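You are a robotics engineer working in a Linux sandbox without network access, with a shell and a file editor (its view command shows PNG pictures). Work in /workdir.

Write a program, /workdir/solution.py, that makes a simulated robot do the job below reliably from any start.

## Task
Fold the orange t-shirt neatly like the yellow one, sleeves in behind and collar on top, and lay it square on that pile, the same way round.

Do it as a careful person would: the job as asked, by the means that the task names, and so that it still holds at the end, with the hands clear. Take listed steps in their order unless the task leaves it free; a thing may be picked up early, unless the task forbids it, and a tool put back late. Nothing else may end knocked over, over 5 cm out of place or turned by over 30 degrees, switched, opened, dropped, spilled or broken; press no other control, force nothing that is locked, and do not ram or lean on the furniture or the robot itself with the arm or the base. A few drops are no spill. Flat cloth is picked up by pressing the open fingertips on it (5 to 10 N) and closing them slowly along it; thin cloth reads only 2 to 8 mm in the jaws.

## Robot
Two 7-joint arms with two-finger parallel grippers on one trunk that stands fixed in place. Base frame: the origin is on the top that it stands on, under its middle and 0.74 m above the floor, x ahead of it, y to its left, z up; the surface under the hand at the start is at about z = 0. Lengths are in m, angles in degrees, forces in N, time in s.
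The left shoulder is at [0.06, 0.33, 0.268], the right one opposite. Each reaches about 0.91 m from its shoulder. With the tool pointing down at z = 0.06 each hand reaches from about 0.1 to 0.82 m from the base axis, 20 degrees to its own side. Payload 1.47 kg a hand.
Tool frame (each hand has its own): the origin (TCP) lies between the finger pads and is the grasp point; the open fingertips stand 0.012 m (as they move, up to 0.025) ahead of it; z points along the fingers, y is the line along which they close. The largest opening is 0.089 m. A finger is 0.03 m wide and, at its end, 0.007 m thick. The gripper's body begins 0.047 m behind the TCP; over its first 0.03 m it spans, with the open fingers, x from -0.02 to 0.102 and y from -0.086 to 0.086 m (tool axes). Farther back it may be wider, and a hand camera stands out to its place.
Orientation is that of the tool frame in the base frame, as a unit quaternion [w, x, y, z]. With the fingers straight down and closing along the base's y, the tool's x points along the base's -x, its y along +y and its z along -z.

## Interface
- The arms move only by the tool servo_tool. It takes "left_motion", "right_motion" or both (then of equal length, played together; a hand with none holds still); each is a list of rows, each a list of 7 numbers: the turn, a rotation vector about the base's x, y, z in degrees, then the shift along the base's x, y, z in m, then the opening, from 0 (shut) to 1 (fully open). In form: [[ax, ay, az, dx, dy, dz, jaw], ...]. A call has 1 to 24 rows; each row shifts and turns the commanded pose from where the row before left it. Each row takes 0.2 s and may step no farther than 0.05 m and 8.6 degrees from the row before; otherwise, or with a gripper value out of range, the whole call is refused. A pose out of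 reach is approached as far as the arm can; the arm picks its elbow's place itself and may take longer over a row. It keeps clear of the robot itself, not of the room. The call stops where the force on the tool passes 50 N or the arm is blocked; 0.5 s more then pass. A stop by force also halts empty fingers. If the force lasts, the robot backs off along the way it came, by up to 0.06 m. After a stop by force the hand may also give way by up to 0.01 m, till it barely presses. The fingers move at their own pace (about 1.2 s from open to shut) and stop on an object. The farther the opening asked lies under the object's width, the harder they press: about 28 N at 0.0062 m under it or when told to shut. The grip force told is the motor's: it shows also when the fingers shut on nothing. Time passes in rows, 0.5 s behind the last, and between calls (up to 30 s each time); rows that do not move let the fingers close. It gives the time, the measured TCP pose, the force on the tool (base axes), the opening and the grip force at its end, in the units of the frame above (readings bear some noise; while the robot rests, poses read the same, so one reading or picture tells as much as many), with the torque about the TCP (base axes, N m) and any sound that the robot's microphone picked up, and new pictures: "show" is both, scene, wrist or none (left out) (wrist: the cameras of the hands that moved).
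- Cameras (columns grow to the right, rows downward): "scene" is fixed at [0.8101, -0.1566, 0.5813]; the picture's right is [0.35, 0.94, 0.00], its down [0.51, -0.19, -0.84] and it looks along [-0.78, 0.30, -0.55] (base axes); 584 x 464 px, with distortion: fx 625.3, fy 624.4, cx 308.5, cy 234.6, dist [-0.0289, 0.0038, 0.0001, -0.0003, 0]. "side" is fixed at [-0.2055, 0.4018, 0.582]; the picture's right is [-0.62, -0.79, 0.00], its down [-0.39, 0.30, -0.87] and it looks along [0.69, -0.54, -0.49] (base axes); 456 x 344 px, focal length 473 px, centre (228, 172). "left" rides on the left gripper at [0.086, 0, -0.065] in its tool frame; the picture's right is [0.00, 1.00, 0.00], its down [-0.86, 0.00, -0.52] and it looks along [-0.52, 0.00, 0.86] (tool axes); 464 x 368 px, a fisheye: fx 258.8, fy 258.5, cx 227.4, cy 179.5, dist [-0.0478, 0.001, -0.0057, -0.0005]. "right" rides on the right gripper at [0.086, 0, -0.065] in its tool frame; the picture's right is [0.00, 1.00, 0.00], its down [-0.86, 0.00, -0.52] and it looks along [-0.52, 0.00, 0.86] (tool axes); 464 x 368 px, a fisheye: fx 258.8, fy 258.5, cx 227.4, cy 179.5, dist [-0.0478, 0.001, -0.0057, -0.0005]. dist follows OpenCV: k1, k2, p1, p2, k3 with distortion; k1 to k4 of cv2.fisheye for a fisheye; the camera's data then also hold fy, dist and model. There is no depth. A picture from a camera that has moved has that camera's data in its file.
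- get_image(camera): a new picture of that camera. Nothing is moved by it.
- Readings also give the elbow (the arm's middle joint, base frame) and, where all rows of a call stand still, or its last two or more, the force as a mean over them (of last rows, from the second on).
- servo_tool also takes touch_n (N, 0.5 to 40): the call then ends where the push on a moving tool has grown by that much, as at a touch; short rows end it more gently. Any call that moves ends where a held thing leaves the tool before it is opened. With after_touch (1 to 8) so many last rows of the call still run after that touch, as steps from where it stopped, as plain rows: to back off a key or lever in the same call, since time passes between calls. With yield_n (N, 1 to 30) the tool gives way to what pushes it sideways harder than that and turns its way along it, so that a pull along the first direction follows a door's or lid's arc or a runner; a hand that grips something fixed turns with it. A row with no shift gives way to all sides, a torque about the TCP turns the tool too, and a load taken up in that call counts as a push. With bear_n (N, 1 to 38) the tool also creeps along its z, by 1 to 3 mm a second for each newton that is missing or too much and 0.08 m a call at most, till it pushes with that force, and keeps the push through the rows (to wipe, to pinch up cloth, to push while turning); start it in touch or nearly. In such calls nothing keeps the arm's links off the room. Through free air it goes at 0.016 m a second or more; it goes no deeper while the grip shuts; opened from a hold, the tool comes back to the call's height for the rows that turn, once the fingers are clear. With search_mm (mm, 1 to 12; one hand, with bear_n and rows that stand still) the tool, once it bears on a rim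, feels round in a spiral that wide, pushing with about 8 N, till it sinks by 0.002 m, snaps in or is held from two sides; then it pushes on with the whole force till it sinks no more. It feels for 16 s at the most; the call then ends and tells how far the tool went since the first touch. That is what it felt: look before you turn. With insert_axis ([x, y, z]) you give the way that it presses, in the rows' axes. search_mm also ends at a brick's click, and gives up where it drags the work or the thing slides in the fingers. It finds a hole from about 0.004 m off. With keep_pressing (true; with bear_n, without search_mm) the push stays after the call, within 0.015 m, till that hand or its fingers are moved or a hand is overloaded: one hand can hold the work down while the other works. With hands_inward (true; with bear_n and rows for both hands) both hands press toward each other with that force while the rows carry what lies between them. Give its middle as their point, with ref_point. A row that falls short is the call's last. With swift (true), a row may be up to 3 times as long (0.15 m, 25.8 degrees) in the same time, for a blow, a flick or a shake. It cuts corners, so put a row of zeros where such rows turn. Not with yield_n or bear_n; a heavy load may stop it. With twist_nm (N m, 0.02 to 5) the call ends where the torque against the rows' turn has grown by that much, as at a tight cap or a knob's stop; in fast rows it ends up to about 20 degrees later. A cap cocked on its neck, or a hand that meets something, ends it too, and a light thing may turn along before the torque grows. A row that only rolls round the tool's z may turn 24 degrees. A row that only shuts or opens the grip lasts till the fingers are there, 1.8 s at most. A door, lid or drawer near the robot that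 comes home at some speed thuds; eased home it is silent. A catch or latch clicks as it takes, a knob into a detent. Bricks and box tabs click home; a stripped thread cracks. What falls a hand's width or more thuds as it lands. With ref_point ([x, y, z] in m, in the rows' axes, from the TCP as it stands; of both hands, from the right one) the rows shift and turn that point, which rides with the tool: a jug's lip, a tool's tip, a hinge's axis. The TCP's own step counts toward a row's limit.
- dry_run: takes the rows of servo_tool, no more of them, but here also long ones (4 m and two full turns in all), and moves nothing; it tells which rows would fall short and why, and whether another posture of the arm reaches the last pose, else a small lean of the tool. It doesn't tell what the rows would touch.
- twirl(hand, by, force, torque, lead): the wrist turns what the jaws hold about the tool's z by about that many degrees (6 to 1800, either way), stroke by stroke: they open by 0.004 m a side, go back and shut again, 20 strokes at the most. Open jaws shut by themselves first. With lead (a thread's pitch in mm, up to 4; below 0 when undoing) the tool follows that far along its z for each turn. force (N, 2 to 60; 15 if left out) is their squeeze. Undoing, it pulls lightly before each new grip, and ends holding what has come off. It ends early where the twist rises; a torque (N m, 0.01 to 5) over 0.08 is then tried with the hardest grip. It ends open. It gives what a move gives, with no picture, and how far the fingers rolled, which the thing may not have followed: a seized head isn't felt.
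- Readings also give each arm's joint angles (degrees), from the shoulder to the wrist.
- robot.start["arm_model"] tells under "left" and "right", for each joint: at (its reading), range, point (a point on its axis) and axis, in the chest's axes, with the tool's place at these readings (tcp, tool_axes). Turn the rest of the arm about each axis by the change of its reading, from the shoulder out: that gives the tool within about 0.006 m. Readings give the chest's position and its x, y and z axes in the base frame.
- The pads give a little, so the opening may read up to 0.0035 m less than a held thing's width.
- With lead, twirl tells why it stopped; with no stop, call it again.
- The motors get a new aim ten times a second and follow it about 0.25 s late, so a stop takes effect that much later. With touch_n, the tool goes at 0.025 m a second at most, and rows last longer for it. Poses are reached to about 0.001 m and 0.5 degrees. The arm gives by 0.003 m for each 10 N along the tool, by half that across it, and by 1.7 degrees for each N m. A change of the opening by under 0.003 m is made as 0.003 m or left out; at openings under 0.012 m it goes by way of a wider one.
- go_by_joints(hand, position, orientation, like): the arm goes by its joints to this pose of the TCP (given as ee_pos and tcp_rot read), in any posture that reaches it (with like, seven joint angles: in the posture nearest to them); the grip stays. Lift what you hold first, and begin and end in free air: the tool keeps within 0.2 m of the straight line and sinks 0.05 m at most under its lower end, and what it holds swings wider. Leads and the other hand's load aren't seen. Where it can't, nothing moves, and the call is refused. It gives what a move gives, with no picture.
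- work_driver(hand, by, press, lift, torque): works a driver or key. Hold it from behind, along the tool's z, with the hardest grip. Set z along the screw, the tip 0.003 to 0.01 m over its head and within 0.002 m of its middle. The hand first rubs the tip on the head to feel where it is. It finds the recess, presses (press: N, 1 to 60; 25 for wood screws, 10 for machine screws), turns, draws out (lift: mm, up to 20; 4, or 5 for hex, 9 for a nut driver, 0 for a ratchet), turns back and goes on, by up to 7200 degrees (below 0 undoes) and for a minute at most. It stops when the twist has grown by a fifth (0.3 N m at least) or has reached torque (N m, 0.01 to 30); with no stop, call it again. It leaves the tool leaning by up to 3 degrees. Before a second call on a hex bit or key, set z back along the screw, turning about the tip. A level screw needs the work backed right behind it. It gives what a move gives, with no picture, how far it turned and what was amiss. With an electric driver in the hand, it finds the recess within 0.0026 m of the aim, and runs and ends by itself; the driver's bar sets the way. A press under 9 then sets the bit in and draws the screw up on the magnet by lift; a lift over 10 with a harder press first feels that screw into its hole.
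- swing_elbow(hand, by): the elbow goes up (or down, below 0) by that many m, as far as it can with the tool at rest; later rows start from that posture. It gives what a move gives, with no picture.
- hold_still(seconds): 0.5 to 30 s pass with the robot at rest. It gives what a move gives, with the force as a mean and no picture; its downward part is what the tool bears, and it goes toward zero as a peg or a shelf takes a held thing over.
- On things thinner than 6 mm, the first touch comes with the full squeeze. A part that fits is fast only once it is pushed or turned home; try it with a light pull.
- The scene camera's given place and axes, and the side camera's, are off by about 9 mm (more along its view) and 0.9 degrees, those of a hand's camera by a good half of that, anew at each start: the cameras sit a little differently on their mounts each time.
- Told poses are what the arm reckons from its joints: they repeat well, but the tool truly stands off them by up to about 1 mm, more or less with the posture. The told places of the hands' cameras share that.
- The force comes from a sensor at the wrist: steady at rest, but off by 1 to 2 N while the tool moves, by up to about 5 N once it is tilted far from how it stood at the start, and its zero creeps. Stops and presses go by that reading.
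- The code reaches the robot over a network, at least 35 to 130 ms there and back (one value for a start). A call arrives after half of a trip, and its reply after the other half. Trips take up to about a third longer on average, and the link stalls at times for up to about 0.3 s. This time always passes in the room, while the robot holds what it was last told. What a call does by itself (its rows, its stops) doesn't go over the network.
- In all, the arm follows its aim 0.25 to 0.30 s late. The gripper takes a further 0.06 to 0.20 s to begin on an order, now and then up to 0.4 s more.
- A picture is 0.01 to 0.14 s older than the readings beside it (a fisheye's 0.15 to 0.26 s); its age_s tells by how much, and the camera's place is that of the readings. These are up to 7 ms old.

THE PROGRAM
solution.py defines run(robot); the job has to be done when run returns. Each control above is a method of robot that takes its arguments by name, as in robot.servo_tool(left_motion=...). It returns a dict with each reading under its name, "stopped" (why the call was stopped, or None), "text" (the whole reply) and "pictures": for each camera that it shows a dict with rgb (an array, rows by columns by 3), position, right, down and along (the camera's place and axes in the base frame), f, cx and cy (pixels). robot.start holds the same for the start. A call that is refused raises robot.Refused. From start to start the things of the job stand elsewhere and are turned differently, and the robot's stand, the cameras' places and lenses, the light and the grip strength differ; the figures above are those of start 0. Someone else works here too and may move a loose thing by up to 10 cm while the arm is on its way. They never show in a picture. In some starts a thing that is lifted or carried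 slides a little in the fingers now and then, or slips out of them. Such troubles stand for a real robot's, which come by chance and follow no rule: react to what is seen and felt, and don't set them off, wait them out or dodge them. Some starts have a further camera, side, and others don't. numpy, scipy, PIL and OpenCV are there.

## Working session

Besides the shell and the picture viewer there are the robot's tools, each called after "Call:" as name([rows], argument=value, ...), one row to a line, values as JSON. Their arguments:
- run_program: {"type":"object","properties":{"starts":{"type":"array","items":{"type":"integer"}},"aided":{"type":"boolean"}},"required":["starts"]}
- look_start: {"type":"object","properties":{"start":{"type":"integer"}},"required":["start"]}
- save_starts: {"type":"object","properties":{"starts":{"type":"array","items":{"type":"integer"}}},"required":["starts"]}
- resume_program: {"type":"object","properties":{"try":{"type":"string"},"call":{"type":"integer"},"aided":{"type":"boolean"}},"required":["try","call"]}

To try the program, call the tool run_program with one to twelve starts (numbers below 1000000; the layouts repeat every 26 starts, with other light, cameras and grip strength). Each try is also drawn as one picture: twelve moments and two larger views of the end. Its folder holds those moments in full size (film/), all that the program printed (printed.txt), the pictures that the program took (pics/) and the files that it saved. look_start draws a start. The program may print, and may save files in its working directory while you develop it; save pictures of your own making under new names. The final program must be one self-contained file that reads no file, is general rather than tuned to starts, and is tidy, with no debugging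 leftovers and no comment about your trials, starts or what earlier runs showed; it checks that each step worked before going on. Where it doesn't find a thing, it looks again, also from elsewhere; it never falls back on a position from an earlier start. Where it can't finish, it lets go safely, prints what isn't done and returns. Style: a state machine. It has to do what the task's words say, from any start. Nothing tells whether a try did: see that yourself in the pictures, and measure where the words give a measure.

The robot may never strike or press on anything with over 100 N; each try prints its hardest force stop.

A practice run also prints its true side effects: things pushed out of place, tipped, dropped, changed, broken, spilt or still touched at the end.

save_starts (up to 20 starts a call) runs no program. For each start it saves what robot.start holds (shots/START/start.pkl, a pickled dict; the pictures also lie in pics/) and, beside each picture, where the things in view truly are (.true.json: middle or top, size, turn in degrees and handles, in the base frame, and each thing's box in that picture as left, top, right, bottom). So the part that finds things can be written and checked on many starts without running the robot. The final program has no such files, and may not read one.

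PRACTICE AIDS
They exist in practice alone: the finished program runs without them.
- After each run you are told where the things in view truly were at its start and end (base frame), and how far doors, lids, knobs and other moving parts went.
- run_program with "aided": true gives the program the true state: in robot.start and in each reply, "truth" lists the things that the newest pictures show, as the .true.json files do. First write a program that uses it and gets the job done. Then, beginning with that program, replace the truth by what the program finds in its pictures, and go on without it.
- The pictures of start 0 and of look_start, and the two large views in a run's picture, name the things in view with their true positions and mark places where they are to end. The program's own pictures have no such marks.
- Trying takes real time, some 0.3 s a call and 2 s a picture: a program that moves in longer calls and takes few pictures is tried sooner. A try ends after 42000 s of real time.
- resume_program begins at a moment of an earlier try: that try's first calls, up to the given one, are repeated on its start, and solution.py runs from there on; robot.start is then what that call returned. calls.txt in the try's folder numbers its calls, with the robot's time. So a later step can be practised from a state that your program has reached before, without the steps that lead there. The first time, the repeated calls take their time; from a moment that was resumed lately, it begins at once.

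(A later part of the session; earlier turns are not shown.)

```bash
cd /workdir && cat src/8_hands.py src/6_plan.py
```

```text
# ------------------------------------------------------------------------------- handling cloth

FINGER_HALF_WIDTH = 0.015
TRAILING_LEAN = 20.0  # as cloth is put down the fingers point back along it, so that its end falls flat


def by_fingertips(leg, hands):
    """The leg shifted so that leaning fingers end where upright ones would."""
    leg = leg.copy()
    for hand in hands:
        lean = np.radians(norm(leg[:, hand, 4:]))
        leg[:, hand, :2] -= TIP * np.sin(lean)[:, None] * unit(leg[:, hand, 4:])
        leg[:, hand, 2] += TIP * (np.cos(lean) - 1) + FINGER_HALF_WIDTH * np.sin(lean) * 0.7
    return leg


def raised(pose, by):
    return pose + np.eye(len(pose))[2] * by


def arc(start, end, height, count=13):
    """Rows from start to end, with z in the third column going over an arc of this height."""
    angles = np.linspace(0, np.pi, count)
    rows = start + np.outer((1 - np.cos(angles)) / 2, end - start)
    rows[:, 2] += height * np.sin(angles)
    return rows


def trailing(way, count):
    return -TRAILING_LEAN * np.outer(np.clip(np.linspace(-0.5, 1.2, count), 0, 1), unit(way))


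class Hands:
    """The ways to take up cloth and put it down."""

    def __init__(self, arms, eyes):
        self.arms, self.eyes = arms, eyes

    def choose(self, plans, hands_of=lambda plan: (0, 1)):
        """Of plans (cost, legs, levels, ...) in rising cost, the one that the arms can follow best, eased."""
        tried = []
        for plan in plans:
            if len(tried) >= 8 or tried and min(tried)[0] < plan[0] + 2:
                break
            path, worst = eased_path(self.eyes.room, plan[1], plan[2], hands_of(plan))
            path = [by_fingertips(leg, hands_of(plan)) for leg in path]
            tried.append((plan[0] + worst, len(tried), worst, path, plan))
        log("choose", np.array([(t[4][0], t[2]) for t in tried]).round(1).tolist())  #DEV
        for _, _, worst, path, plan in sorted(tried):
            if worst < BLOCKED:
                self.arms.get_ready(self.eyes.room, path[0][0], 45, 0.09)
                if any(self.arms.in_reach(approach + path)
                       for approach in self.arms.routes(self.eyes.room, path[0][0])[:2]):
                    return path, plan
        raise Setback("the arms cannot make this move")

    def pinch(self, hands, down, opening):
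        """Go down this leg, press the open fingertips on the cloth and close them."""
        self.arms.travel(self.eyes.room, down[0], jaw=opening)
        if not self.arms.move([down], hands=hands, stride=0.02, touch_n=9) and not self.arms.at(down[-1]):
            raise Setback("a hand fell short")
        self.arms.grip(hands, (opening, opening / 2, 0), bear_n=7)
        if not self.holds(hands):
            raise Setback("the fingers caught no cloth")

    def holds(self, hands):
        return self.arms.widths[list(hands)].min() > EMPTY

    def put_down(self, hands, leg, way, opening=0.35, stride=0.045):
        """Carry the cloth along the leg, let go and draw the fingers off it."""
        self.arms.follow([leg], hands=hands, stride=stride)
        held = self.holds(hands)
        self.arms.grip(hands, (opening, opening))
        away = np.repeat(self.arms.poses[None], 2, 0)
        for hand in hands:
            away[:, hand, :3] += np.c_[np.outer((0.018, 0.03), unit(way)), (0.015, 0.07)]
        self.arms.move([away[:1], away[1:]], hands=hands, stride=0.025)
        if not held:
            raise Setback("the cloth slipped from the fingers")

    def drag(self, start, end):
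        """Take the cloth at one point and carry it to another, with whichever hand can do that better."""
        room, way = self.eyes.room, end[:2] - start[:2]
        rows = np.r_[between(raised(start, 0.05), start, 3), arc(start, end, 0.3)]
        level = np.r_[1, 1, 1, np.linspace(1, 0, len(rows) - 3)]
        plans = []
        for hand, turn in itertools.product((0, 1), (180, 130, 230)):
            poses = stance(hand, rows[:, :2], rows[:, 2], bearing(rows[:, :2] - SHOULDERS[hand, :2]) + turn, 0.0, level)
            legs = [np.stack([poses, np.tile(aside, (len(poses), 1))][::1 - 2 * hand], 1)
                    for aside in parking(room, 1 - hand)]
            costs = [strain(room, leg).max() for leg in legs]
            leg = legs[np.argmin(np.round(costs))]
            plans.append((min(costs) / BLOCKED, [leg[:3], leg[3:]], [1, level[3:]], hand))
        (down, over), (*_, hand) = self.choose(sorted(plans, key=lambda plan: plan[0]), lambda plan: plan[3:])
        self.pinch((hand,), down, 0.4)
        self.put_down((hand,), over, way)

    def fold(self, starts, ends, heights):
        """Take the cloth at two points and fold it over to two others, in arcs of these heights."""
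        room, way = self.eyes.room, (ends - starts).mean(0)[:2]
        arcs = np.stack([arc(*parts) for parts in zip(starts, ends, heights)], 1)
        level = np.linspace(1, 0, len(arcs))
        plans = []
        for order, turns in itertools.product((1, -1), TURNS):
            points = arcs[:, ::order]
            over = pair_at(points[:, 0, :2], points[:, 1, :2], 0.0)
            over[:, 2], over[:, 3] = points[..., 2].mean(1), wrap(over[:, 3], over[0, 3])
            legs = [pair_stance(between(raised(over[0], 0.05), over[0], 3), turns, 1.0),
                    pair_stance(over, turns, level, trailing(way, len(over)))]
            legs[1][..., 2] = points[..., 2]
            plans.append((pair_cost(room, over[[0, -1]], turns).max() / BLOCKED, legs, [1, level]))
        (down, over), _ = self.choose(sorted(plans, key=lambda plan: plan[0])[:3])
        self.pinch((0, 1), down, 0.4)
        self.put_down((0, 1), over, way, stride=0.03)

    def hanging(self, cost, pick, start, end, turns, clearance=0.04):
        """The plan to take cloth up at the pair pose pick, let it hang, and lay it from start to end."""
        room = self.eyes.room
        top = raised(start, clearance)
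        over = np.r_[(2 * pick[:2] + top[:2]) / 3, top[2], (2 * pick[3] + top[3]) / 3, pick[4]]
        up = np.r_[between(pick, over, 7)[:-1], between(over, np.r_[top[:4], pick[4]], 7)]
        level = np.clip(np.linspace(1, -2, len(up)), 0, 1)
        legs = [pair_stance(between(raised(pick, 0.05), pick, 3), turns, 1.0), pair_stance(up, turns, level),
                self.laying_leg(top, start, end, turns)]
        swept = np.concatenate([between(*leg[:, :2], 5) for leg in legs[1][3:]])
        cost += tightness(room.grid.read(room.tall, swept).min() + 0.01, 0.12, 4)
        return cost, legs, [1, level, 0], top, start, end, turns

    @staticmethod
    def laying_leg(top, start, end, turns):
        pairs = np.r_[[top], between(start, end, 10)]
        return pair_stance(pairs, turns, 0.0, trailing(end[:2] - start[:2], len(pairs)))

    def stretch(self, most):
        """Part the hands till the cloth between them is taut; give half their distance."""
        arms = self.arms
        line = arms.poses[0, :2] - arms.poses[1, :2]
        outward = np.zeros((2, 6))
        outward[:, :2] = np.outer((1, -1), unit(line))
        leg = arms.poses + np.arange(0, max(most - norm(line) / 2, 0.001), 0.0025)[:, None, None] * outward
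        leg = leg[:max(np.cumprod(strain(self.eyes.room, leg) < BLOCKED).sum(), 1)]
        stopped = arms.move([leg], hands=(0, 1), stride=0.0025, touch_n=3) if len(leg) > 1 else None
        if stopped:
            arms.move([(arms.poses - 0.002 * outward)[None]], hands=(0, 1))
        tips = arms.poses[:, :3] + TIP * attitude(arms.poses).apply([0, 0, 1])
        return norm(tips[0] - tips[1]) / 2

    def hang(self, plans, opening=0.4, widest=()):
        """Hang the cloth from both hands and lay it out, first drawing it taut if its grip is among the widest."""
        (down, up, lay), (*_, name, top, start, end, turns) = self.choose(plans)
        log("hang", name, "pick", down[-1, :, :2].ravel(), "start", start, "end", end, turns)  #DEV
        self.pinch((0, 1), down, opening)
        self.arms.follow([up], hands=(0, 1))
        if name in widest and self.holds((0, 1)):
            taut = self.stretch(widest[name])
            log("taut", taut)  #DEV
            for half in np.linspace(taut, min(taut, end[4]), 3):
                leg = self.laying_leg(*(np.r_[pair[:4], half] for pair in (top, start, end)), turns)
                (leg,), worst = eased_path(self.eyes.room, [leg], [0], start=self.arms.poses)
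                leg = by_fingertips(leg, (0, 1))
                if worst < BLOCKED and self.arms.in_reach([leg]):
                    lay = leg
                    break
        self.put_down((0, 1), lay, end[:2] - start[:2])
        return name, start, end


# -------------------------------------------------------------------------------------- planning

PINCH_Z, LAY_Z = 0.03, 0.04
CORNER_HALF = 0.076  # half the distance of the hands on the corners of the folded shirt
TURNS = list(itertools.product((1, 0, -1), (0, 1, 2)))
CLOSE_TURNS = list(itertools.product((1, -1), (0, 2)))  # hands side by side need their cameras outward
# The ways to hang the shirt: the left one of the two grips on the pattern, the way along the pattern in
# which the hands then lay it out, and how far it hangs down. A blind hold is reckoned as one near the top.
HANGS = {"hem": ((0.14, 0.016), -1, 0.41), "blind": ((0.125, 0.355), 1, 0.36)}
HANG_COST = 4.0
FLAP_GRIPS = np.array([(0.142, 0.02), (0.195, 0.29)])  # at the corner of the hem and at the end of the sleeve
BODY_RIM = np.array([(side * a, b) for side in (1, -1) for a, b in
                     [(0.05, 0.41), (0.13, 0.375), *itertools.product((0.05, BODY_HALF), np.arange(0, 0.36, 0.06))]])
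SLEEVE_RIM = np.array([(0.2, 0.24), (0.21, 0.29), (0.19, 0.35), (-0.2, 0.24), (-0.21, 0.29), (-0.19, 0.35)])


def pair_cost(room, pairs, turns, level=0.0):
    """The strain of each pair pose; hopeless ones are not worked out."""
    poses = pair_stance(pairs, turns, level)
    hopeful = abs(np.atleast_2d(pairs)[:, 3] - 90) < 140
    for hand, (low, high) in enumerate(WRIST_RANGE):
        out = poses[:, hand, :2] - SHOULDERS[hand, :2]
        turn = poses[:, hand, 3] - bearing(out)
        hopeful &= (turn > low) & (turn < high) & (norm(out) < 0.9)
    cost = np.full(len(poses), 9 * BLOCKED)
    for rows in np.array_split(np.flatnonzero(hopeful), len(poses) // 2000 + 1):
        if len(rows):
            cost[rows] = strain(room, poses[rows])
    return cost


def eased_cost(room, pairs, turns, level=0.0):
    """The same, where the hands may twist and lean to make room."""
    cost = pair_cost(room, pairs, turns, level)
    for row in np.flatnonzero((cost >= BLOCKED) & (cost < 5 * BLOCKED)):
        cost[row] = eased(room, pair_stance(np.atleast_2d(pairs)[[row, row]], turns, level), 2, level=level)[1]
    return cost


def pair_on(frames, across, along, z):
    """The pair poses with the left hand at this place in the frames and the right hand opposite."""
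    return pair_at(on_table(frames, across, along), on_table(frames, -across, along), z)


def laying(end, way, drop):
    """The pair poses at which the hands begin to lay down what hangs from them."""
    return end + np.c_[-drop * np.atleast_2d(way), np.tile([drop, 0, 0], (len(np.atleast_2d(end)), 1))]


class Pile:
    """The pile of folded shirts. Its frame runs from the middle of the folded edge to the collar."""

    def __init__(self, frame, width, length, top):
        self.frame, self.width, self.length, self.top = np.asarray(frame, float), width, length, top
        self.middle = on_table(self.frame, 0, length / 2)

    def landing(self, left_side, half=CORNER_HALF):
        """Pair poses at the beginning and the end of laying the folded shirt on the pile."""
        end = pair_on(self.frame, left_side * half, 0.016, self.top + 0.045)
        return laying(end, -heading(self.frame[2]), self.length - 0.015)[0], end


class Planner:
    """Where to lay the shirt so that it can be folded there, and by which grips to get it there.

    A hold is the side of the pattern that the left hand is on as the shirt lies face down, and the turns
    of the hands. A face is 1 for face down and -1 for face up.
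    """

    def __init__(self, room, pile):
        self.room, self.pile = room, pile
        lattice = np.mgrid[0.2:0.7:0.025, -0.45:0.46:0.025, 0:360:15]
        middles = lattice.reshape(3, -1).T
        frames = np.c_[middles[:, :2] - 0.21 * heading(middles[:, 2]), middles[:, 2]]
        cramped = self.cramped(frames)
        keep = np.argsort(cramped + 8 * norm(middles[:, :2] - (0.35, 0)))[:3000]
        keep = keep[cramped[keep] < BLOCKED]
        self.frames = frames[keep]

        def with_margin(costs):
            """Raise the costs of places whose neighbours are bad, as the cloth falls only roughly as planned."""
            sums = np.zeros((2, len(frames)))
            sums[0, keep], sums[1, keep] = np.minimum(costs, BLOCKED), 1
            total, count = (ndimage.uniform_filter(part.reshape(lattice.shape[1:]), 3, mode="wrap") for part in sums)
            return costs + 0.15 * total.ravel()[keep] / count.ravel()[keep]

        holds = list(itertools.product((1, -1), TURNS))
        pick, self.lay = {}, {}
        for grip, (side, turns) in itertools.product(HANGS, holds):
            start, end = self.laying_pairs(self.frames, grip, side)
            self.lay[grip, side, turns] = cramped[keep] + np.max([pair_cost(room, pairs, turns) for pairs in
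                                                                  (start, (start + 2 * end) / 3, end)], 0)
            if grip == "hem":
                pick[side, turns] = with_margin(pair_cost(room, end, turns, 1.0))
        landings = {(side, turns): eased(room, pair_stance(between(*pile.landing(side), 7), turns), 2)[1]
                    for side in (1, -1) for turns in CLOSE_TURNS if abs(pile.landing(side)[1][3] - 90) < 140}
        self.landings = {key: cost - min(landings.values()) for key, cost in landings.items()}
        self.fold = with_margin(self.fold_cost(self.frames))

        # For each face and place, what remains to be done if the shirt is next hung by its hem
        self.onward = {face: np.full(len(self.frames), 9 * BLOCKED) for face in (1, -1)}
        for _ in range(3):
            held = {hold: self.choices(*hold).min(initial=9 * BLOCKED) for hold in holds}
            self.onward = {face: np.min([pick[side, turns] + held[side * face, turns] for side, turns in holds], 0)
                           for face in (1, -1)}

    @staticmethod
    def laying_pairs(frames, grip, side):
        """The pair poses at the beginning and the end of laying the shirt into these frames."""
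        (across, along), way, drop = HANGS[grip]
        end = pair_on(np.atleast_2d(frames), side * across, along, LAY_Z)
        return laying(end, way * heading(np.atleast_2d(frames)[:, 2]), drop), end

    def choices(self, side, turns):
        """For each place where a shirt held by its hem may be laid, face down and face up, the cost of all the rest."""
        return HANG_COST + np.array([self.lay["hem", side, turns] + np.minimum(self.fold, self.onward[1]),
                                     self.lay["hem", -side, turns] + self.onward[-1]])

    def blind_choices(self, turns):
        """The same for a hold on unknown places, which is taken to leave the hem trailing, either side up."""
        rests = np.array([self.onward[face] for face in (1, -1)])
        rest = np.minimum(rests, rests.min() + 20).mean(0) + rests.min(0) - rests.min()
        return HANG_COST + np.array([self.lay["blind", side, turns] + rest for side in (1, -1)])

    def best_places(self, costs, count=2):
        """The cheapest places that lie well apart."""
        costs = costs.copy()
        for _ in range(count if len(costs) else 0):
            best = np.argmin(costs)
            yield best
            costs[(norm(self.frames[:, :2] - self.frames[best, :2]) < 0.06)
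                  & (abs(wrap(self.frames[:, 2] - self.frames[best, 2])) < 20)] = np.inf

    def cramped(self, frames):
        body, sleeves = (self.room.grid.read(self.room.floor, on_table(frames[:, None], *rim.T))
                         for rim in (BODY_RIM, SLEEVE_RIM))
        return tightness(body.min(1) + 0.012, 0.05, 4) + tightness(sleeves.min(1) + 0.05, 0.075, 4)

    def fold_cost(self, frames, cost_of=pair_cost):
        """How awkward it is to fold in both sides, to halve the shirt and to move it to the pile from these frames."""
        frames = np.atleast_2d(frames)

        def move(start, end, turns):
            return np.maximum(cost_of(self.room, start, turns, 1.0), cost_of(self.room, end, turns))

        total = 0
        for side in (1, -1):
            picks = [on_table(frames, side * across, along) for across, along in FLAP_GRIPS]
            puts = [on_table(frames, side * (self.pile.width - across), along) for across, along in FLAP_GRIPS]
            total += np.min([move(pair_at(*picks[::order], PINCH_Z), pair_at(*puts[::order], LAY_Z), turns)
                             for order, turns in itertools.product((1, -1), TURNS)], 0)
        halving, moving = [], []
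        for side, turns in itertools.product((1, -1), CLOSE_TURNS):
            hem, middle, top = (pair_on(frames, side * CORNER_HALF, along, LAY_Z) for along in (0.015, 0.2, 0.38))
            halving.append(move(hem, top, turns))
            moving.append(cost_of(self.room, middle, turns, 1.0) + self.landings.get((-side, turns), 5 * BLOCKED))
        return total + np.min(halving, 0) + np.min(moving, 0)
```

```bash
cd /workdir && cat src/1_geometry.py src/2_model.py src/3_arms.py
```

```text
"""Spread the crumpled orange t-shirt, fold it like the yellow one and lay it on that pile.

A pose of a hand is [x, y, z, yaw, tilt_x, tilt_y]: the fingers point down, turned by yaw (at 0 the
camera is toward -x), and then swing toward the tilt vector by its length. A frame on the table is
[x, y, direction]; places in it are given across (to the left) and along. Metres and degrees.
"""
import itertools

import cv2
import numpy as np
from scipy import ndimage, optimize
from scipy.spatial.transform import Rotation


class Setback(Exception):
    """A step did not work; the job goes on from a fresh look."""


# ------------------------------------------------------------------------------------ geometry

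def norm(v):
    return np.linalg.norm(v, axis=-1)


def unit(v):
    return v / (norm(v)[..., None] + 1e-12)


def heading(angle):
    return np.stack([np.cos(np.radians(angle)), np.sin(np.radians(angle))], -1)


def bearing(v):
    return np.degrees(np.arctan2(v[..., 1], v[..., 0]))


def wrap(angle, middle=0.0):
    return (angle - middle + 180) % 360 - 180 + middle


def between(a, b, count):
    return np.linspace(np.asarray(a, float), np.asarray(b, float), count)


def on_table(frame, across, along):
    frame = np.asarray(frame, float)
    return (frame[..., :2] + np.asarray(across)[..., None] * heading(frame[..., 2] + 90)
            + np.asarray(along)[..., None] * heading(frame[..., 2]))


def in_frame(frame, xy):
    frame = np.asarray(frame, float)
    offset = xy - frame[..., :2]
    return (offset * heading(frame[..., 2] + 90)).sum(-1), (offset * heading(frame[..., 2])).sum(-1)


class Grid:
    """A raster over a part of the table, x down its rows and y along its columns."""

    def __init__(self, low, high, cell):
        self.low, self.cell = np.asarray(low, float), cell
        self.xy = np.stack(np.meshgrid(*(np.arange(a, b, cell) for a, b in zip(low, high)), indexing="ij"), -1)

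    def read(self, field, xy):
        index = np.moveaxis((np.asarray(xy) - self.low) / self.cell, -1, 0)
        return ndimage.map_coordinates(field, index.reshape(2, -1), order=1, mode="nearest").reshape(index.shape[1:])

    def distance(self, mask):
        """Distance to the mask, below zero inside it."""
        outside, inside = (cv2.distanceTransform(m.astype(np.uint8), cv2.DIST_L2, cv2.DIST_MASK_PRECISE)
                           for m in (~mask, mask))
        return np.clip(np.where(mask, 0.5 - inside, outside - 0.5) * self.cell, -1, 1)

    def grown(self, mask, by):
        return self.distance(mask) < by

    def opened(self, mask, by):
        return self.grown(self.grown(mask, -by), by) & mask


# ----------------------------------------------------------------------------- model of the arms

HANDS = ("left", "right")
SHOULDERS = np.array([[0.06, 0.33, 0.268], [0.06, -0.33, 0.268]])
UPPER_ARM, FOREARM, HAND_LENGTH, WRIST_OFFSET = 0.298, 0.351, 0.247, 0.076
LEAST_REACH, EASY_REACH = 0.14, 0.615
WRIST_RANGE = ((-5.0, 343.0), (17.0, 365.0))  # of the yaw, counted from the hand's bearing at its shoulder
MOST_TWIST = 20.0
MOST_PITCH = 25.0
HAND_BALLS = np.array([  # x, y, z in the tool frame, and radius
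    [0, 0, 0.002, 0.023], [0, 0.03, -0.05, 0.03], [0, -0.03, -0.05, 0.03],
    [0, 0.02, -0.11, 0.04], [0, -0.02, -0.11, 0.04], [-0.042, 0, -0.11, 0.028],
    [0.088, 0, -0.068, 0.025], [0.055, 0, -0.11, 0.02], [0, 0, -0.17, 0.045], [0, 0, -0.24, 0.052]])
ARM_RADII = np.array([0.08, 0.075, 0.085, 0.09, 0.075])  # wrist, forearm twice, elbow, upper arm
RADII = np.r_[HAND_BALLS[:, 3], ARM_RADII]
POST_BALLS = np.array([[0, 0, 0.03, 0.06]] + [[-0.01, 0, z, 0.035] for z in np.arange(0.1, 0.75, 0.06)])
COLUMN_BALLS = np.array([[[*s[:2], z, r] for z, r in ((0.04, 0.055), (0.12, 0.055), (0.2, 0.06), (0.28, 0.085))]
                         for s in SHOULDERS])
FINGERS_DOWN = Rotation.from_rotvec([0, np.pi, 0])
BLOCKED = 100.0


def attitude(poses):
    poses = np.atleast_2d(poses)
    lean = Rotation.from_rotvec(np.c_[poses[:, 5], -poses[:, 4], np.zeros(len(poses))], degrees=True)
    return lean * Rotation.from_rotvec(np.outer(poses[:, 3], [0, 0, 1]), degrees=True) * FINGERS_DOWN


def wrist_yaw(hand, xy, yaw):
    """The same yaw, counted so that it lies in the range of the wrist."""
    return wrap(yaw, bearing(xy - SHOULDERS[hand, :2]) + np.mean(WRIST_RANGE[hand]))


def stance(hand, xy, z, yaw, tilt=0.0, level=0.0):
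    """Poses at these places, leant and twisted no more than the arm needs to get there.

    At level 1 the hand leans only about its closing line, so that both fingertips meet the table.
    """
    xy = np.atleast_2d(xy)
    out = xy - SHOULDERS[hand, :2]
    radius, radial, rise = norm(out), unit(out), z - SHOULDERS[hand, 2]
    low, high = WRIST_RANGE[hand]
    turn = yaw - bearing(out)
    yaw = yaw + np.clip(np.clip(turn, low + 12, high - 12) - turn, -MOST_TWIST, MOST_TWIST)

    lever, skew = np.hypot(HAND_LENGTH, WRIST_OFFSET), np.arctan2(WRIST_OFFSET, HAND_LENGTH)
    span = np.hypot(radius, rise)
    stretch = (span ** 2 + lever ** 2 - EASY_REACH ** 2) / (2 * span * lever)
    least = np.degrees(np.arctan2(rise, radius) + np.arcsin(np.clip(stretch, -1, 1)) - skew)
    most = np.degrees(np.arcsin(np.clip((radius - 0.17) / lever, -1, 1)) - skew)
    tilt = tilt + np.zeros_like(xy)
    given = (tilt * radial).sum(-1)
    more = np.maximum(np.minimum(given, most), least) - given

    ahead = heading(yaw)
    share = (ahead * radial).sum(-1)
    pitch = np.clip((tilt * ahead).sum(-1) + more * share / np.maximum(share ** 2, 0.2), -MOST_PITCH, MOST_PITCH)
    level = np.reshape(level, (-1, 1))
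    tilt = (1 - level) * (tilt + more[:, None] * radial) + level * pitch[:, None] * ahead
    return np.c_[xy, z + np.zeros(len(xy)), yaw, tilt]


def pair_stance(pairs, turns, level=0.0, tilt=0.0):
    """Poses of both hands for rows of [x, y, z, bearing from the right hand to the left, half their distance].

    The jaws close across the line between the hands; turns gives each hand's yaw from it in half turns.
    """
    pairs = np.atleast_2d(pairs)
    line = heading(pairs[:, 3])
    inward = np.interp(pairs[:, 4:], (0.075, 0.14), (11, 0)) * line
    return np.stack([stance(hand, pairs[:, :2] + side * pairs[:, 4:] * line, pairs[:, 2],
                            pairs[:, 3] + 180 * turns[hand], tilt - side * inward, level)
                     for hand, side in enumerate((1, -1))], 1)


def pair_at(left, right, z):
    return np.stack([*np.moveaxis((left + right) / 2, -1, 0), np.full(left.shape[:-1], z),
                     wrap(bearing(left - right), 90), norm(left - right) / 2], -1)


def arm_balls(hand, poses):
    """Middles of the balls that cover the hand and the arm, and the distance from shoulder to wrist."""
    axes = attitude(poses).as_matrix()
    shoulder, along = SHOULDERS[hand], axes[:, :, 2]
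    flange = poses[:, :3] - HAND_LENGTH * along
    back = unit((shoulder - poses[:, :3]) * [1, 1, 0])
    wrist = flange + WRIST_OFFSET * unit(back - along * (back * along).sum(-1, keepdims=True))
    span, way = norm(wrist - shoulder), unit(wrist - shoulder)
    foot = np.clip((span ** 2 + UPPER_ARM ** 2 - FOREARM ** 2) / (2 * span), -UPPER_ARM, UPPER_ARM)
    elbow = (shoulder + foot[:, None] * way
             + np.sqrt(UPPER_ARM ** 2 - foot ** 2)[:, None] * unit([0, 0, 1] - way * way[:, 2:]))
    arm = np.stack([wrist, (2 * wrist + elbow) / 3, (wrist + 2 * elbow) / 3, elbow, (elbow + shoulder) / 2], 1)
    grip = poses[:, None, :3] + HAND_BALLS[:, :3] @ axes.transpose(0, 2, 1)
    return np.concatenate([grip, arm], 1).astype(np.float32), span


def ball_gaps(middles, radii, others, other_radii):
    squares = ((middles ** 2).sum(-1)[..., :, None] + (others ** 2).sum(-1)[..., None, :]
               - 2 * middles @ np.swapaxes(others, -1, -2))
    return np.sqrt(np.maximum(squares, 0)) - radii[:, None] - other_radii


def ball_gap(middles, radii, balls):
    return ball_gaps(middles, radii, balls[:, :3], balls[:, 3]).min((-1, -2))


def tightness(gap, ample, weight=1.0):
    """0 with ample room, the weight where the room ends, BLOCKED and more beyond that."""
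    return weight * np.clip(1 - gap / ample, 0, 3) ** 2 + BLOCKED * (gap < 0) * (1 - np.maximum(gap / ample, -2))


def arm_strain(room, hand, poses):
    """How awkward these poses are for one arm, and its balls."""
    balls, span = arm_balls(hand, poses)
    low, high = WRIST_RANGE[hand]
    turn = poses[:, 3] - bearing(poses[:, :2] - SHOULDERS[hand, :2])
    fixed = np.r_[POST_BALLS, COLUMN_BALLS[1 - hand]]
    column, count = COLUMN_BALLS[hand], len(HAND_BALLS)
    strain = (tightness(UPPER_ARM + FOREARM - 0.008 - span, 0.03) + tightness(span - LEAST_REACH, 0.05, 3)
              + tightness(np.minimum(turn - low, high - turn), 45, 3)
              + tightness(ball_gap(balls, RADII, fixed) - 0.005, 0.06, 2)
              + tightness(ball_gap(balls[:, :count], RADII[:count], column) - 0.005, 0.04)
              + tightness(room.tall_gap(balls, RADII) - 0.005, 0.05)
              + tightness(room.low_gap(balls, RADII), 0.01)
              + (norm(poses[:, 4:]) / np.interp(poses[:, 2], (0.04, 0.3), (30, 60))) ** 2)
    return strain, balls


def strain(room, poses):
    """How awkward these poses (rows by hands by 6) are for both arms together."""
    (left, left_balls), (right, right_balls) = (arm_strain(room, hand, poses[:, hand]) for hand in (0, 1))
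    gaps, above_wrist = ball_gaps(left_balls, RADII, right_balls, RADII), len(HAND_BALLS) + 1
    elbow_room = np.minimum(gaps[:, above_wrist:].min((1, 2)), gaps[:, :, above_wrist:].min((1, 2)))
    return left + right + tightness(gaps.min((1, 2)), 0.04) + tightness(elbow_room - 0.015, 0.13, 10)


def eased(room, leg, count, hands=(0, 1), level=0.0, fixed=0):
    """Twist and lean the hands along a leg so that the arms have more room; give it and its worst strain.

    The leg passes through count evenly spaced knots, of which the first fixed ones stay as they are.
    """
    blend = np.maximum(1 - abs(np.linspace(0, count - 1, len(leg))[:, None] - np.arange(count)), 0)[:, fixed:]
    level = np.broadcast_to(level, len(leg))[:, None, None]
    free = np.isin((0, 1), hands)[:, None]

    def varied(changes):
        legs = np.repeat(leg[None], len(changes), 0)
        legs[..., 3:] += np.einsum("nk,skhc->snhc", blend, changes * free)
        ahead = heading(legs[..., 3])
        pitch = np.clip((legs[..., 4:] * ahead).sum(-1, keepdims=True), -MOST_PITCH, MOST_PITCH)
        legs[..., 4:] += level * free * (pitch * ahead - legs[..., 4:])
        return legs

    def costs(changes):
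        legs = varied(changes)[:, np.unique(np.linspace(0, len(leg) - 1, 3 * count - 2).round().astype(int))]
        worst = strain(room, legs.reshape(-1, 2, 6)).reshape(len(legs), -1)
        return worst.max(1) + worst.mean(1) + ((changes * free / [30, 60, 60]) ** 2).sum((2, 3)).mean(1)

    random = np.random.default_rng(0)
    best = np.zeros((count - fixed, 2, 3))
    if costs(best[None])[0] > 2:
        middle, spread = best, np.full_like(best, 18.0)
        for _ in range(14):
            tries = np.r_[[best], np.clip(middle + spread * random.standard_normal((160, *best.shape)), -45, 45)]
            elite = tries[np.argsort(costs(tries))[:16]]
            best, middle, spread = elite[0], elite.mean(0), 0.6 * elite.std(0) + 0.4 * spread
    result = varied(best[None])[0]
    return result, strain(room, result).max()


def eased_path(room, legs, levels, hands=(0, 1), start=None):
    """Ease legs one after another, each beginning as the one before ends; give them and the worst strain."""
    path, worst = [], 0.0
    for leg, level in zip(legs, levels):
        if start is not None:
            leg = leg.copy()
            leg[..., 3:] += np.linspace(1, 0, len(leg))[:, None, None] * (start - leg[0])[:, 3:]
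        leg, most = eased(room, leg, *((2, hands, level, 0) if start is None else (3, hands, level, 1)))
        path.append(leg)
        worst, start = max(worst, most), leg[-1]
        if worst >= BLOCKED:
            break
    return path, worst


# ------------------------------------------------------------------------------- moving the arms

TIP = 0.025  # from the tool's origin to the ends of the fingers
FULL_OPENING = 0.089
EMPTY = 0.0009  # jaws that read less hold nothing
PARKED_JOINTS = (-32, 0, 118, 0, 94)  # the second to the sixth, with the elbow straight above the arm


class Arms:
    """Both arms. A leg is an array of poses, rows by hands by 6; a path is a list of legs."""

    def __init__(self, robot):
        self.robot = robot
        self.read(robot.start)
        self.jaws = np.minimum(self.widths / FULL_OPENING, 1.0)

    def read(self, reply):
        poses = []
        for hand, name in enumerate(HANDS):
            place = np.array(reply[name + "_ee_pos"], float)
            turned = Rotation.from_quat(np.roll(reply[name + "_tcp_rot"], -1))
            along = turned.apply([0, 0, 1])
            tilt = unit(along[:2]) * np.degrees(np.arctan2(norm(along[:2]), -along[2]))
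            yaw = bearing((attitude([0, 0, 0, 0, *tilt]).inv() * turned).apply([1, 0, 0])[0] * [1, -1, 1])
            wrist = (1 - 2 * hand) * reply[name + "_joint angles"][-1]
            yaw = wrap(yaw, bearing(place[:2] - SHOULDERS[hand, :2]) + 180 + wrist)
            poses.append([*place, yaw, *tilt])
        self.poses = np.array(poses)
        self.widths = np.array([reply[name + "_grip_width"] for name in HANDS])
        self.elbows = np.array([reply[name + "_elbow"] for name in HANDS])
        self.flipped = np.array([abs(reply[name + "_joint angles"][2]) > 100 for name in HANDS])
        self.reading = reply  #DEV

    def steps(self, path, stride, turn):
        """The path cut into even steps, beginning where the hands are."""
        cut = [self.poses]
        for leg in path:
            leg = np.concatenate([[cut[-1]], leg])
            change = np.diff(leg, axis=0)
            effort = np.maximum(norm(change[..., :3]) / stride, (abs(change[..., 3]) + norm(change[..., 4:])) / turn)
            done = np.r_[0, np.cumsum(effort.max(1) + 1e-9)]
            marks = np.linspace(0, done[-1], int(done[-1]) + 2)[1:]
            cut.extend(np.stack([np.interp(marks, done, c) for c in leg.reshape(-1, 12).T], 1).reshape(-1, 2, 6))
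        return np.array(cut)

    @staticmethod
    def motions(hands, poses, jaws):
        motions = {}
        for hand in hands:
            turned = attitude(poses[:, hand])
            motions[HANDS[hand] + "_motion"] = np.c_[(turned[1:] * turned[:-1].inv()).as_rotvec(degrees=True),
                                                     np.diff(poses[:, hand, :3], axis=0), jaws[:, hand]].tolist()
        return motions

    def send(self, hands, poses, jaws, **options):
        """Play the rows; tell why they stopped, or None."""
        for first in range(0, len(jaws), 24):
            rows = slice(first, first + 24)
            reply = self.robot.servo_tool(**self.motions(hands, poses[first:first + 25], jaws[rows]), **options)
            self.jaws[list(hands)] = jaws[rows][-1, list(hands)]
            self.read(reply)
            log_move(self, hands, poses[first:first + 25][-1], options)  #DEV
            if reply["stopped"]:
                return reply["stopped"]
        return None

    def move(self, path, jaw=None, hands=None, stride=0.045, **options):
        poses = self.steps(path, stride, 24 if options.get("swift") else 8)
        if hands is None:
            hands = [hand for hand in (0, 1) if np.ptp(poses[:, hand] * [1, 1, 1, .002, .002, .002], 0).max() > 0.002]
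        if not len(hands):
            return None
        jaws = np.tile(self.jaws if jaw is None else np.broadcast_to(jaw, 2), (len(poses) - 1, 1))
        return self.send(hands, poses, jaws, **options)

    def follow(self, path, **options):
        """Move, and make sure that the hands got to the end."""
        stopped = self.move(path, **options)
        if stopped or not self.at(path[-1][-1]):
            raise Setback(stopped or "a hand fell short")

    def at(self, poses):
        return norm(self.poses[:, :3] - poses[:, :3]).max() < 0.02

    def grip(self, hands, openings, **options):
        return self.send(hands, np.repeat(self.poses[None], len(openings) + 1, 0),
                         np.repeat(np.array(openings, float)[:, None], 2, 1), **options)

    def rise(self, z):
        high = self.poses.copy()
        high[:, 2] = np.maximum(high[:, 2], z)
        self.move([high[None]])

    def in_reach(self, path):
        """Ask the robot whether it could follow the path."""
        for stride in (0.12, 0.2, 0.35, 1.0):
            poses = self.steps(path, stride, stride * 250)
            if len(poses) <= 25:
                break
        poses = poses[:25]
        hands = [hand for hand in (0, 1) if np.ptp(poses[:, hand], 0).max() > 0] or [0]
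        try:
            reply = self.robot.dry_run(**self.motions(hands, poses, np.full((len(poses) - 1, 2), 0.4)))
        except self.robot.Refused:
            log("dry refused", __import__("sys").exc_info()[1])  #DEV
            return True
        log("dry", reply["text"]) if "fall short" in reply["text"] else None  #DEV
        return "fall short" not in reply["text"]

    @staticmethod
    def swing(start, end, height):
        """A path that lifts the hands, swings them round their shoulders and lowers them."""
        moving = [hand for hand in (0, 1) if abs(start[hand] - end[hand]).max() > 1e-6]
        legs = [np.repeat(poses[None], count, 0) for poses, count in ((start, 5), (start, 15), (end, 5))]
        for hand in moving:
            a, b = start[hand], end[hand]
            outs = np.array([a[:2], b[:2]]) - SHOULDERS[hand, :2]
            round_way = SHOULDERS[hand, :2] + between(*norm(outs), 15)[:, None] * heading(between(*bearing(outs), 15))
            rest = between(a[2:], b[2:], 15)
            over = stance(hand, round_way, np.maximum(rest[:, 0], height), rest[:, 1], rest[:, 2:])
            for leg, poses in zip(legs, (between(a, over[0], 5), over, between(over[-1], b, 5))):
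                leg[:, hand] = poses
        return [leg for leg in legs if np.ptp(leg, 0).max() > 1e-3]

    def routes(self, room, end):
        """Ways for the empty hands to these poses, the least awkward first."""
        start = self.poses
        ways = [[start, end], [start, np.array([end[0], start[1]]), end], [start, np.array([start[0], end[1]]), end]]
        for hand in (0, 1):
            one, two = start.copy(), end.copy()
            one[hand] = two[hand] = parking(room, hand)[0]
            ways += [[start, one, two, end], [start, one, end]]
        found = {}
        for way, height in itertools.product(ways, (0.16, 0.36)):
            path = [leg for a, b in zip(way, way[1:]) for leg in self.swing(a, b, height)] or [end[None]]
            cost = strain(room, np.concatenate(path))
            freed = np.argmax(cost < BLOCKED)
            if freed <= 8 and cost[:freed + 1].max() < cost[0] + 5 and cost[freed:].max() < BLOCKED:
                found[round(cost[freed:].max() + cost[freed:].mean() + 0.15 * len(path), 3)] = path
        return [found[cost] for cost in sorted(found)]

    def part(self, room):
        """Draw each hand a little way toward its own side, by whichever way is free."""
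        for hand in np.argsort(self.poses[:, 1] * (1, -1)):
            homeward = bearing(parking(room, hand)[0, :2] - self.poses[hand, :2])
            ends = np.repeat(self.poses[None], 10, 0)
            ends[:, hand, :2] += 0.1 * heading(homeward + np.repeat((0, 40, -40, 80, -80), 2))
            ends[:, hand, 2] = np.maximum(ends[:, hand, 2], np.tile((0.12, 0.22), 5))
            cost = strain(room, ends)
            for index in np.argsort(cost)[:4]:
                if cost[index] < max(BLOCKED, strain(room, self.poses[None])[0]) and self.in_reach([ends[[index]]]):
                    if not self.move([ends[[index]]]):
                        break

    def travel(self, room, end, jaw=None):
        """Bring the empty hands to these poses."""
        if strain(room, end[None])[0] >= BLOCKED:
            raise Setback("no room for the hands there")
        for _ in range(4):
            path = next(filter(self.in_reach, self.routes(room, end)[:4]), None)
            if path is not None:
                self.move([part for leg in path for part in (leg, leg[-1:])], jaw, (0, 1), stride=0.1, swift=True)
                if self.at(end):
                    return
            log("part")  #DEV
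            self.part(room)
        raise Setback("no free way for the hands")

    def get_ready(self, room, poses, most_turn, most_stray):
        """If a wrist has far to turn for these poses or an elbow has strayed, park the arms and set their joints."""
        turns = np.clip(wrist_turns(poses), 20, 340)
        elbows = [arm_balls(hand, self.poses[[hand]])[0][0, -2] for hand in (0, 1)]

        def amiss():
            return (abs(turns - wrist_turns(self.poses)) > most_turn) | self.flipped

        if not (amiss() | (norm(self.elbows - elbows) > most_stray)).any():
            return
        parked = np.array([parking(room, hand)[0] for hand in (0, 1)])
        bearings = bearing(parked[:, :2] - SHOULDERS[:, :2])
        parked[:, 3] = bearings + np.clip(wrist_turns(self.poses), 40, 320)
        self.travel(room, parked)
        parked[:, 3] = bearings + turns
        for hand, side in enumerate((1, -1)):
            if amiss()[hand] or norm(self.elbows[hand] - arm_balls(hand, parked[[hand]])[0][0, -2]) > most_stray:
                try:
                    self.read(self.robot.go_by_joints(
                        hand=HANDS[hand], position=parked[hand, :3].tolist(),
                        orientation=np.roll(attitude(parked[hand]).as_quat()[0], 1).tolist(),
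                        like=[-side * bearings[hand], *PARKED_JOINTS, side * (turns[hand] - 180)]))
                    log_move(self, [hand], parked, ["joints"])  #DEV
                except self.robot.Refused:
                    log("joints refused", __import__("sys").exc_info()[1])  #DEV
                    continue


def wrist_turns(poses):
    return poses[:, 3] - bearing(poses[:, :2] - SHOULDERS[:, :2])


def parking(room, hand):
    """Poses that keep a hand out of the way, the easiest first."""
    side = 1 - 2 * hand
    angles = side * np.array([35.0, 55.0, 15.0, 75.0])
    poses = stance(hand, SHOULDERS[hand, :2] + 0.3 * heading(angles), 0.4, angles + 180)
    cost = arm_strain(room, hand, poses)[0] + 0.01 * np.arange(len(poses))
    return poses[np.argsort(cost)]
```

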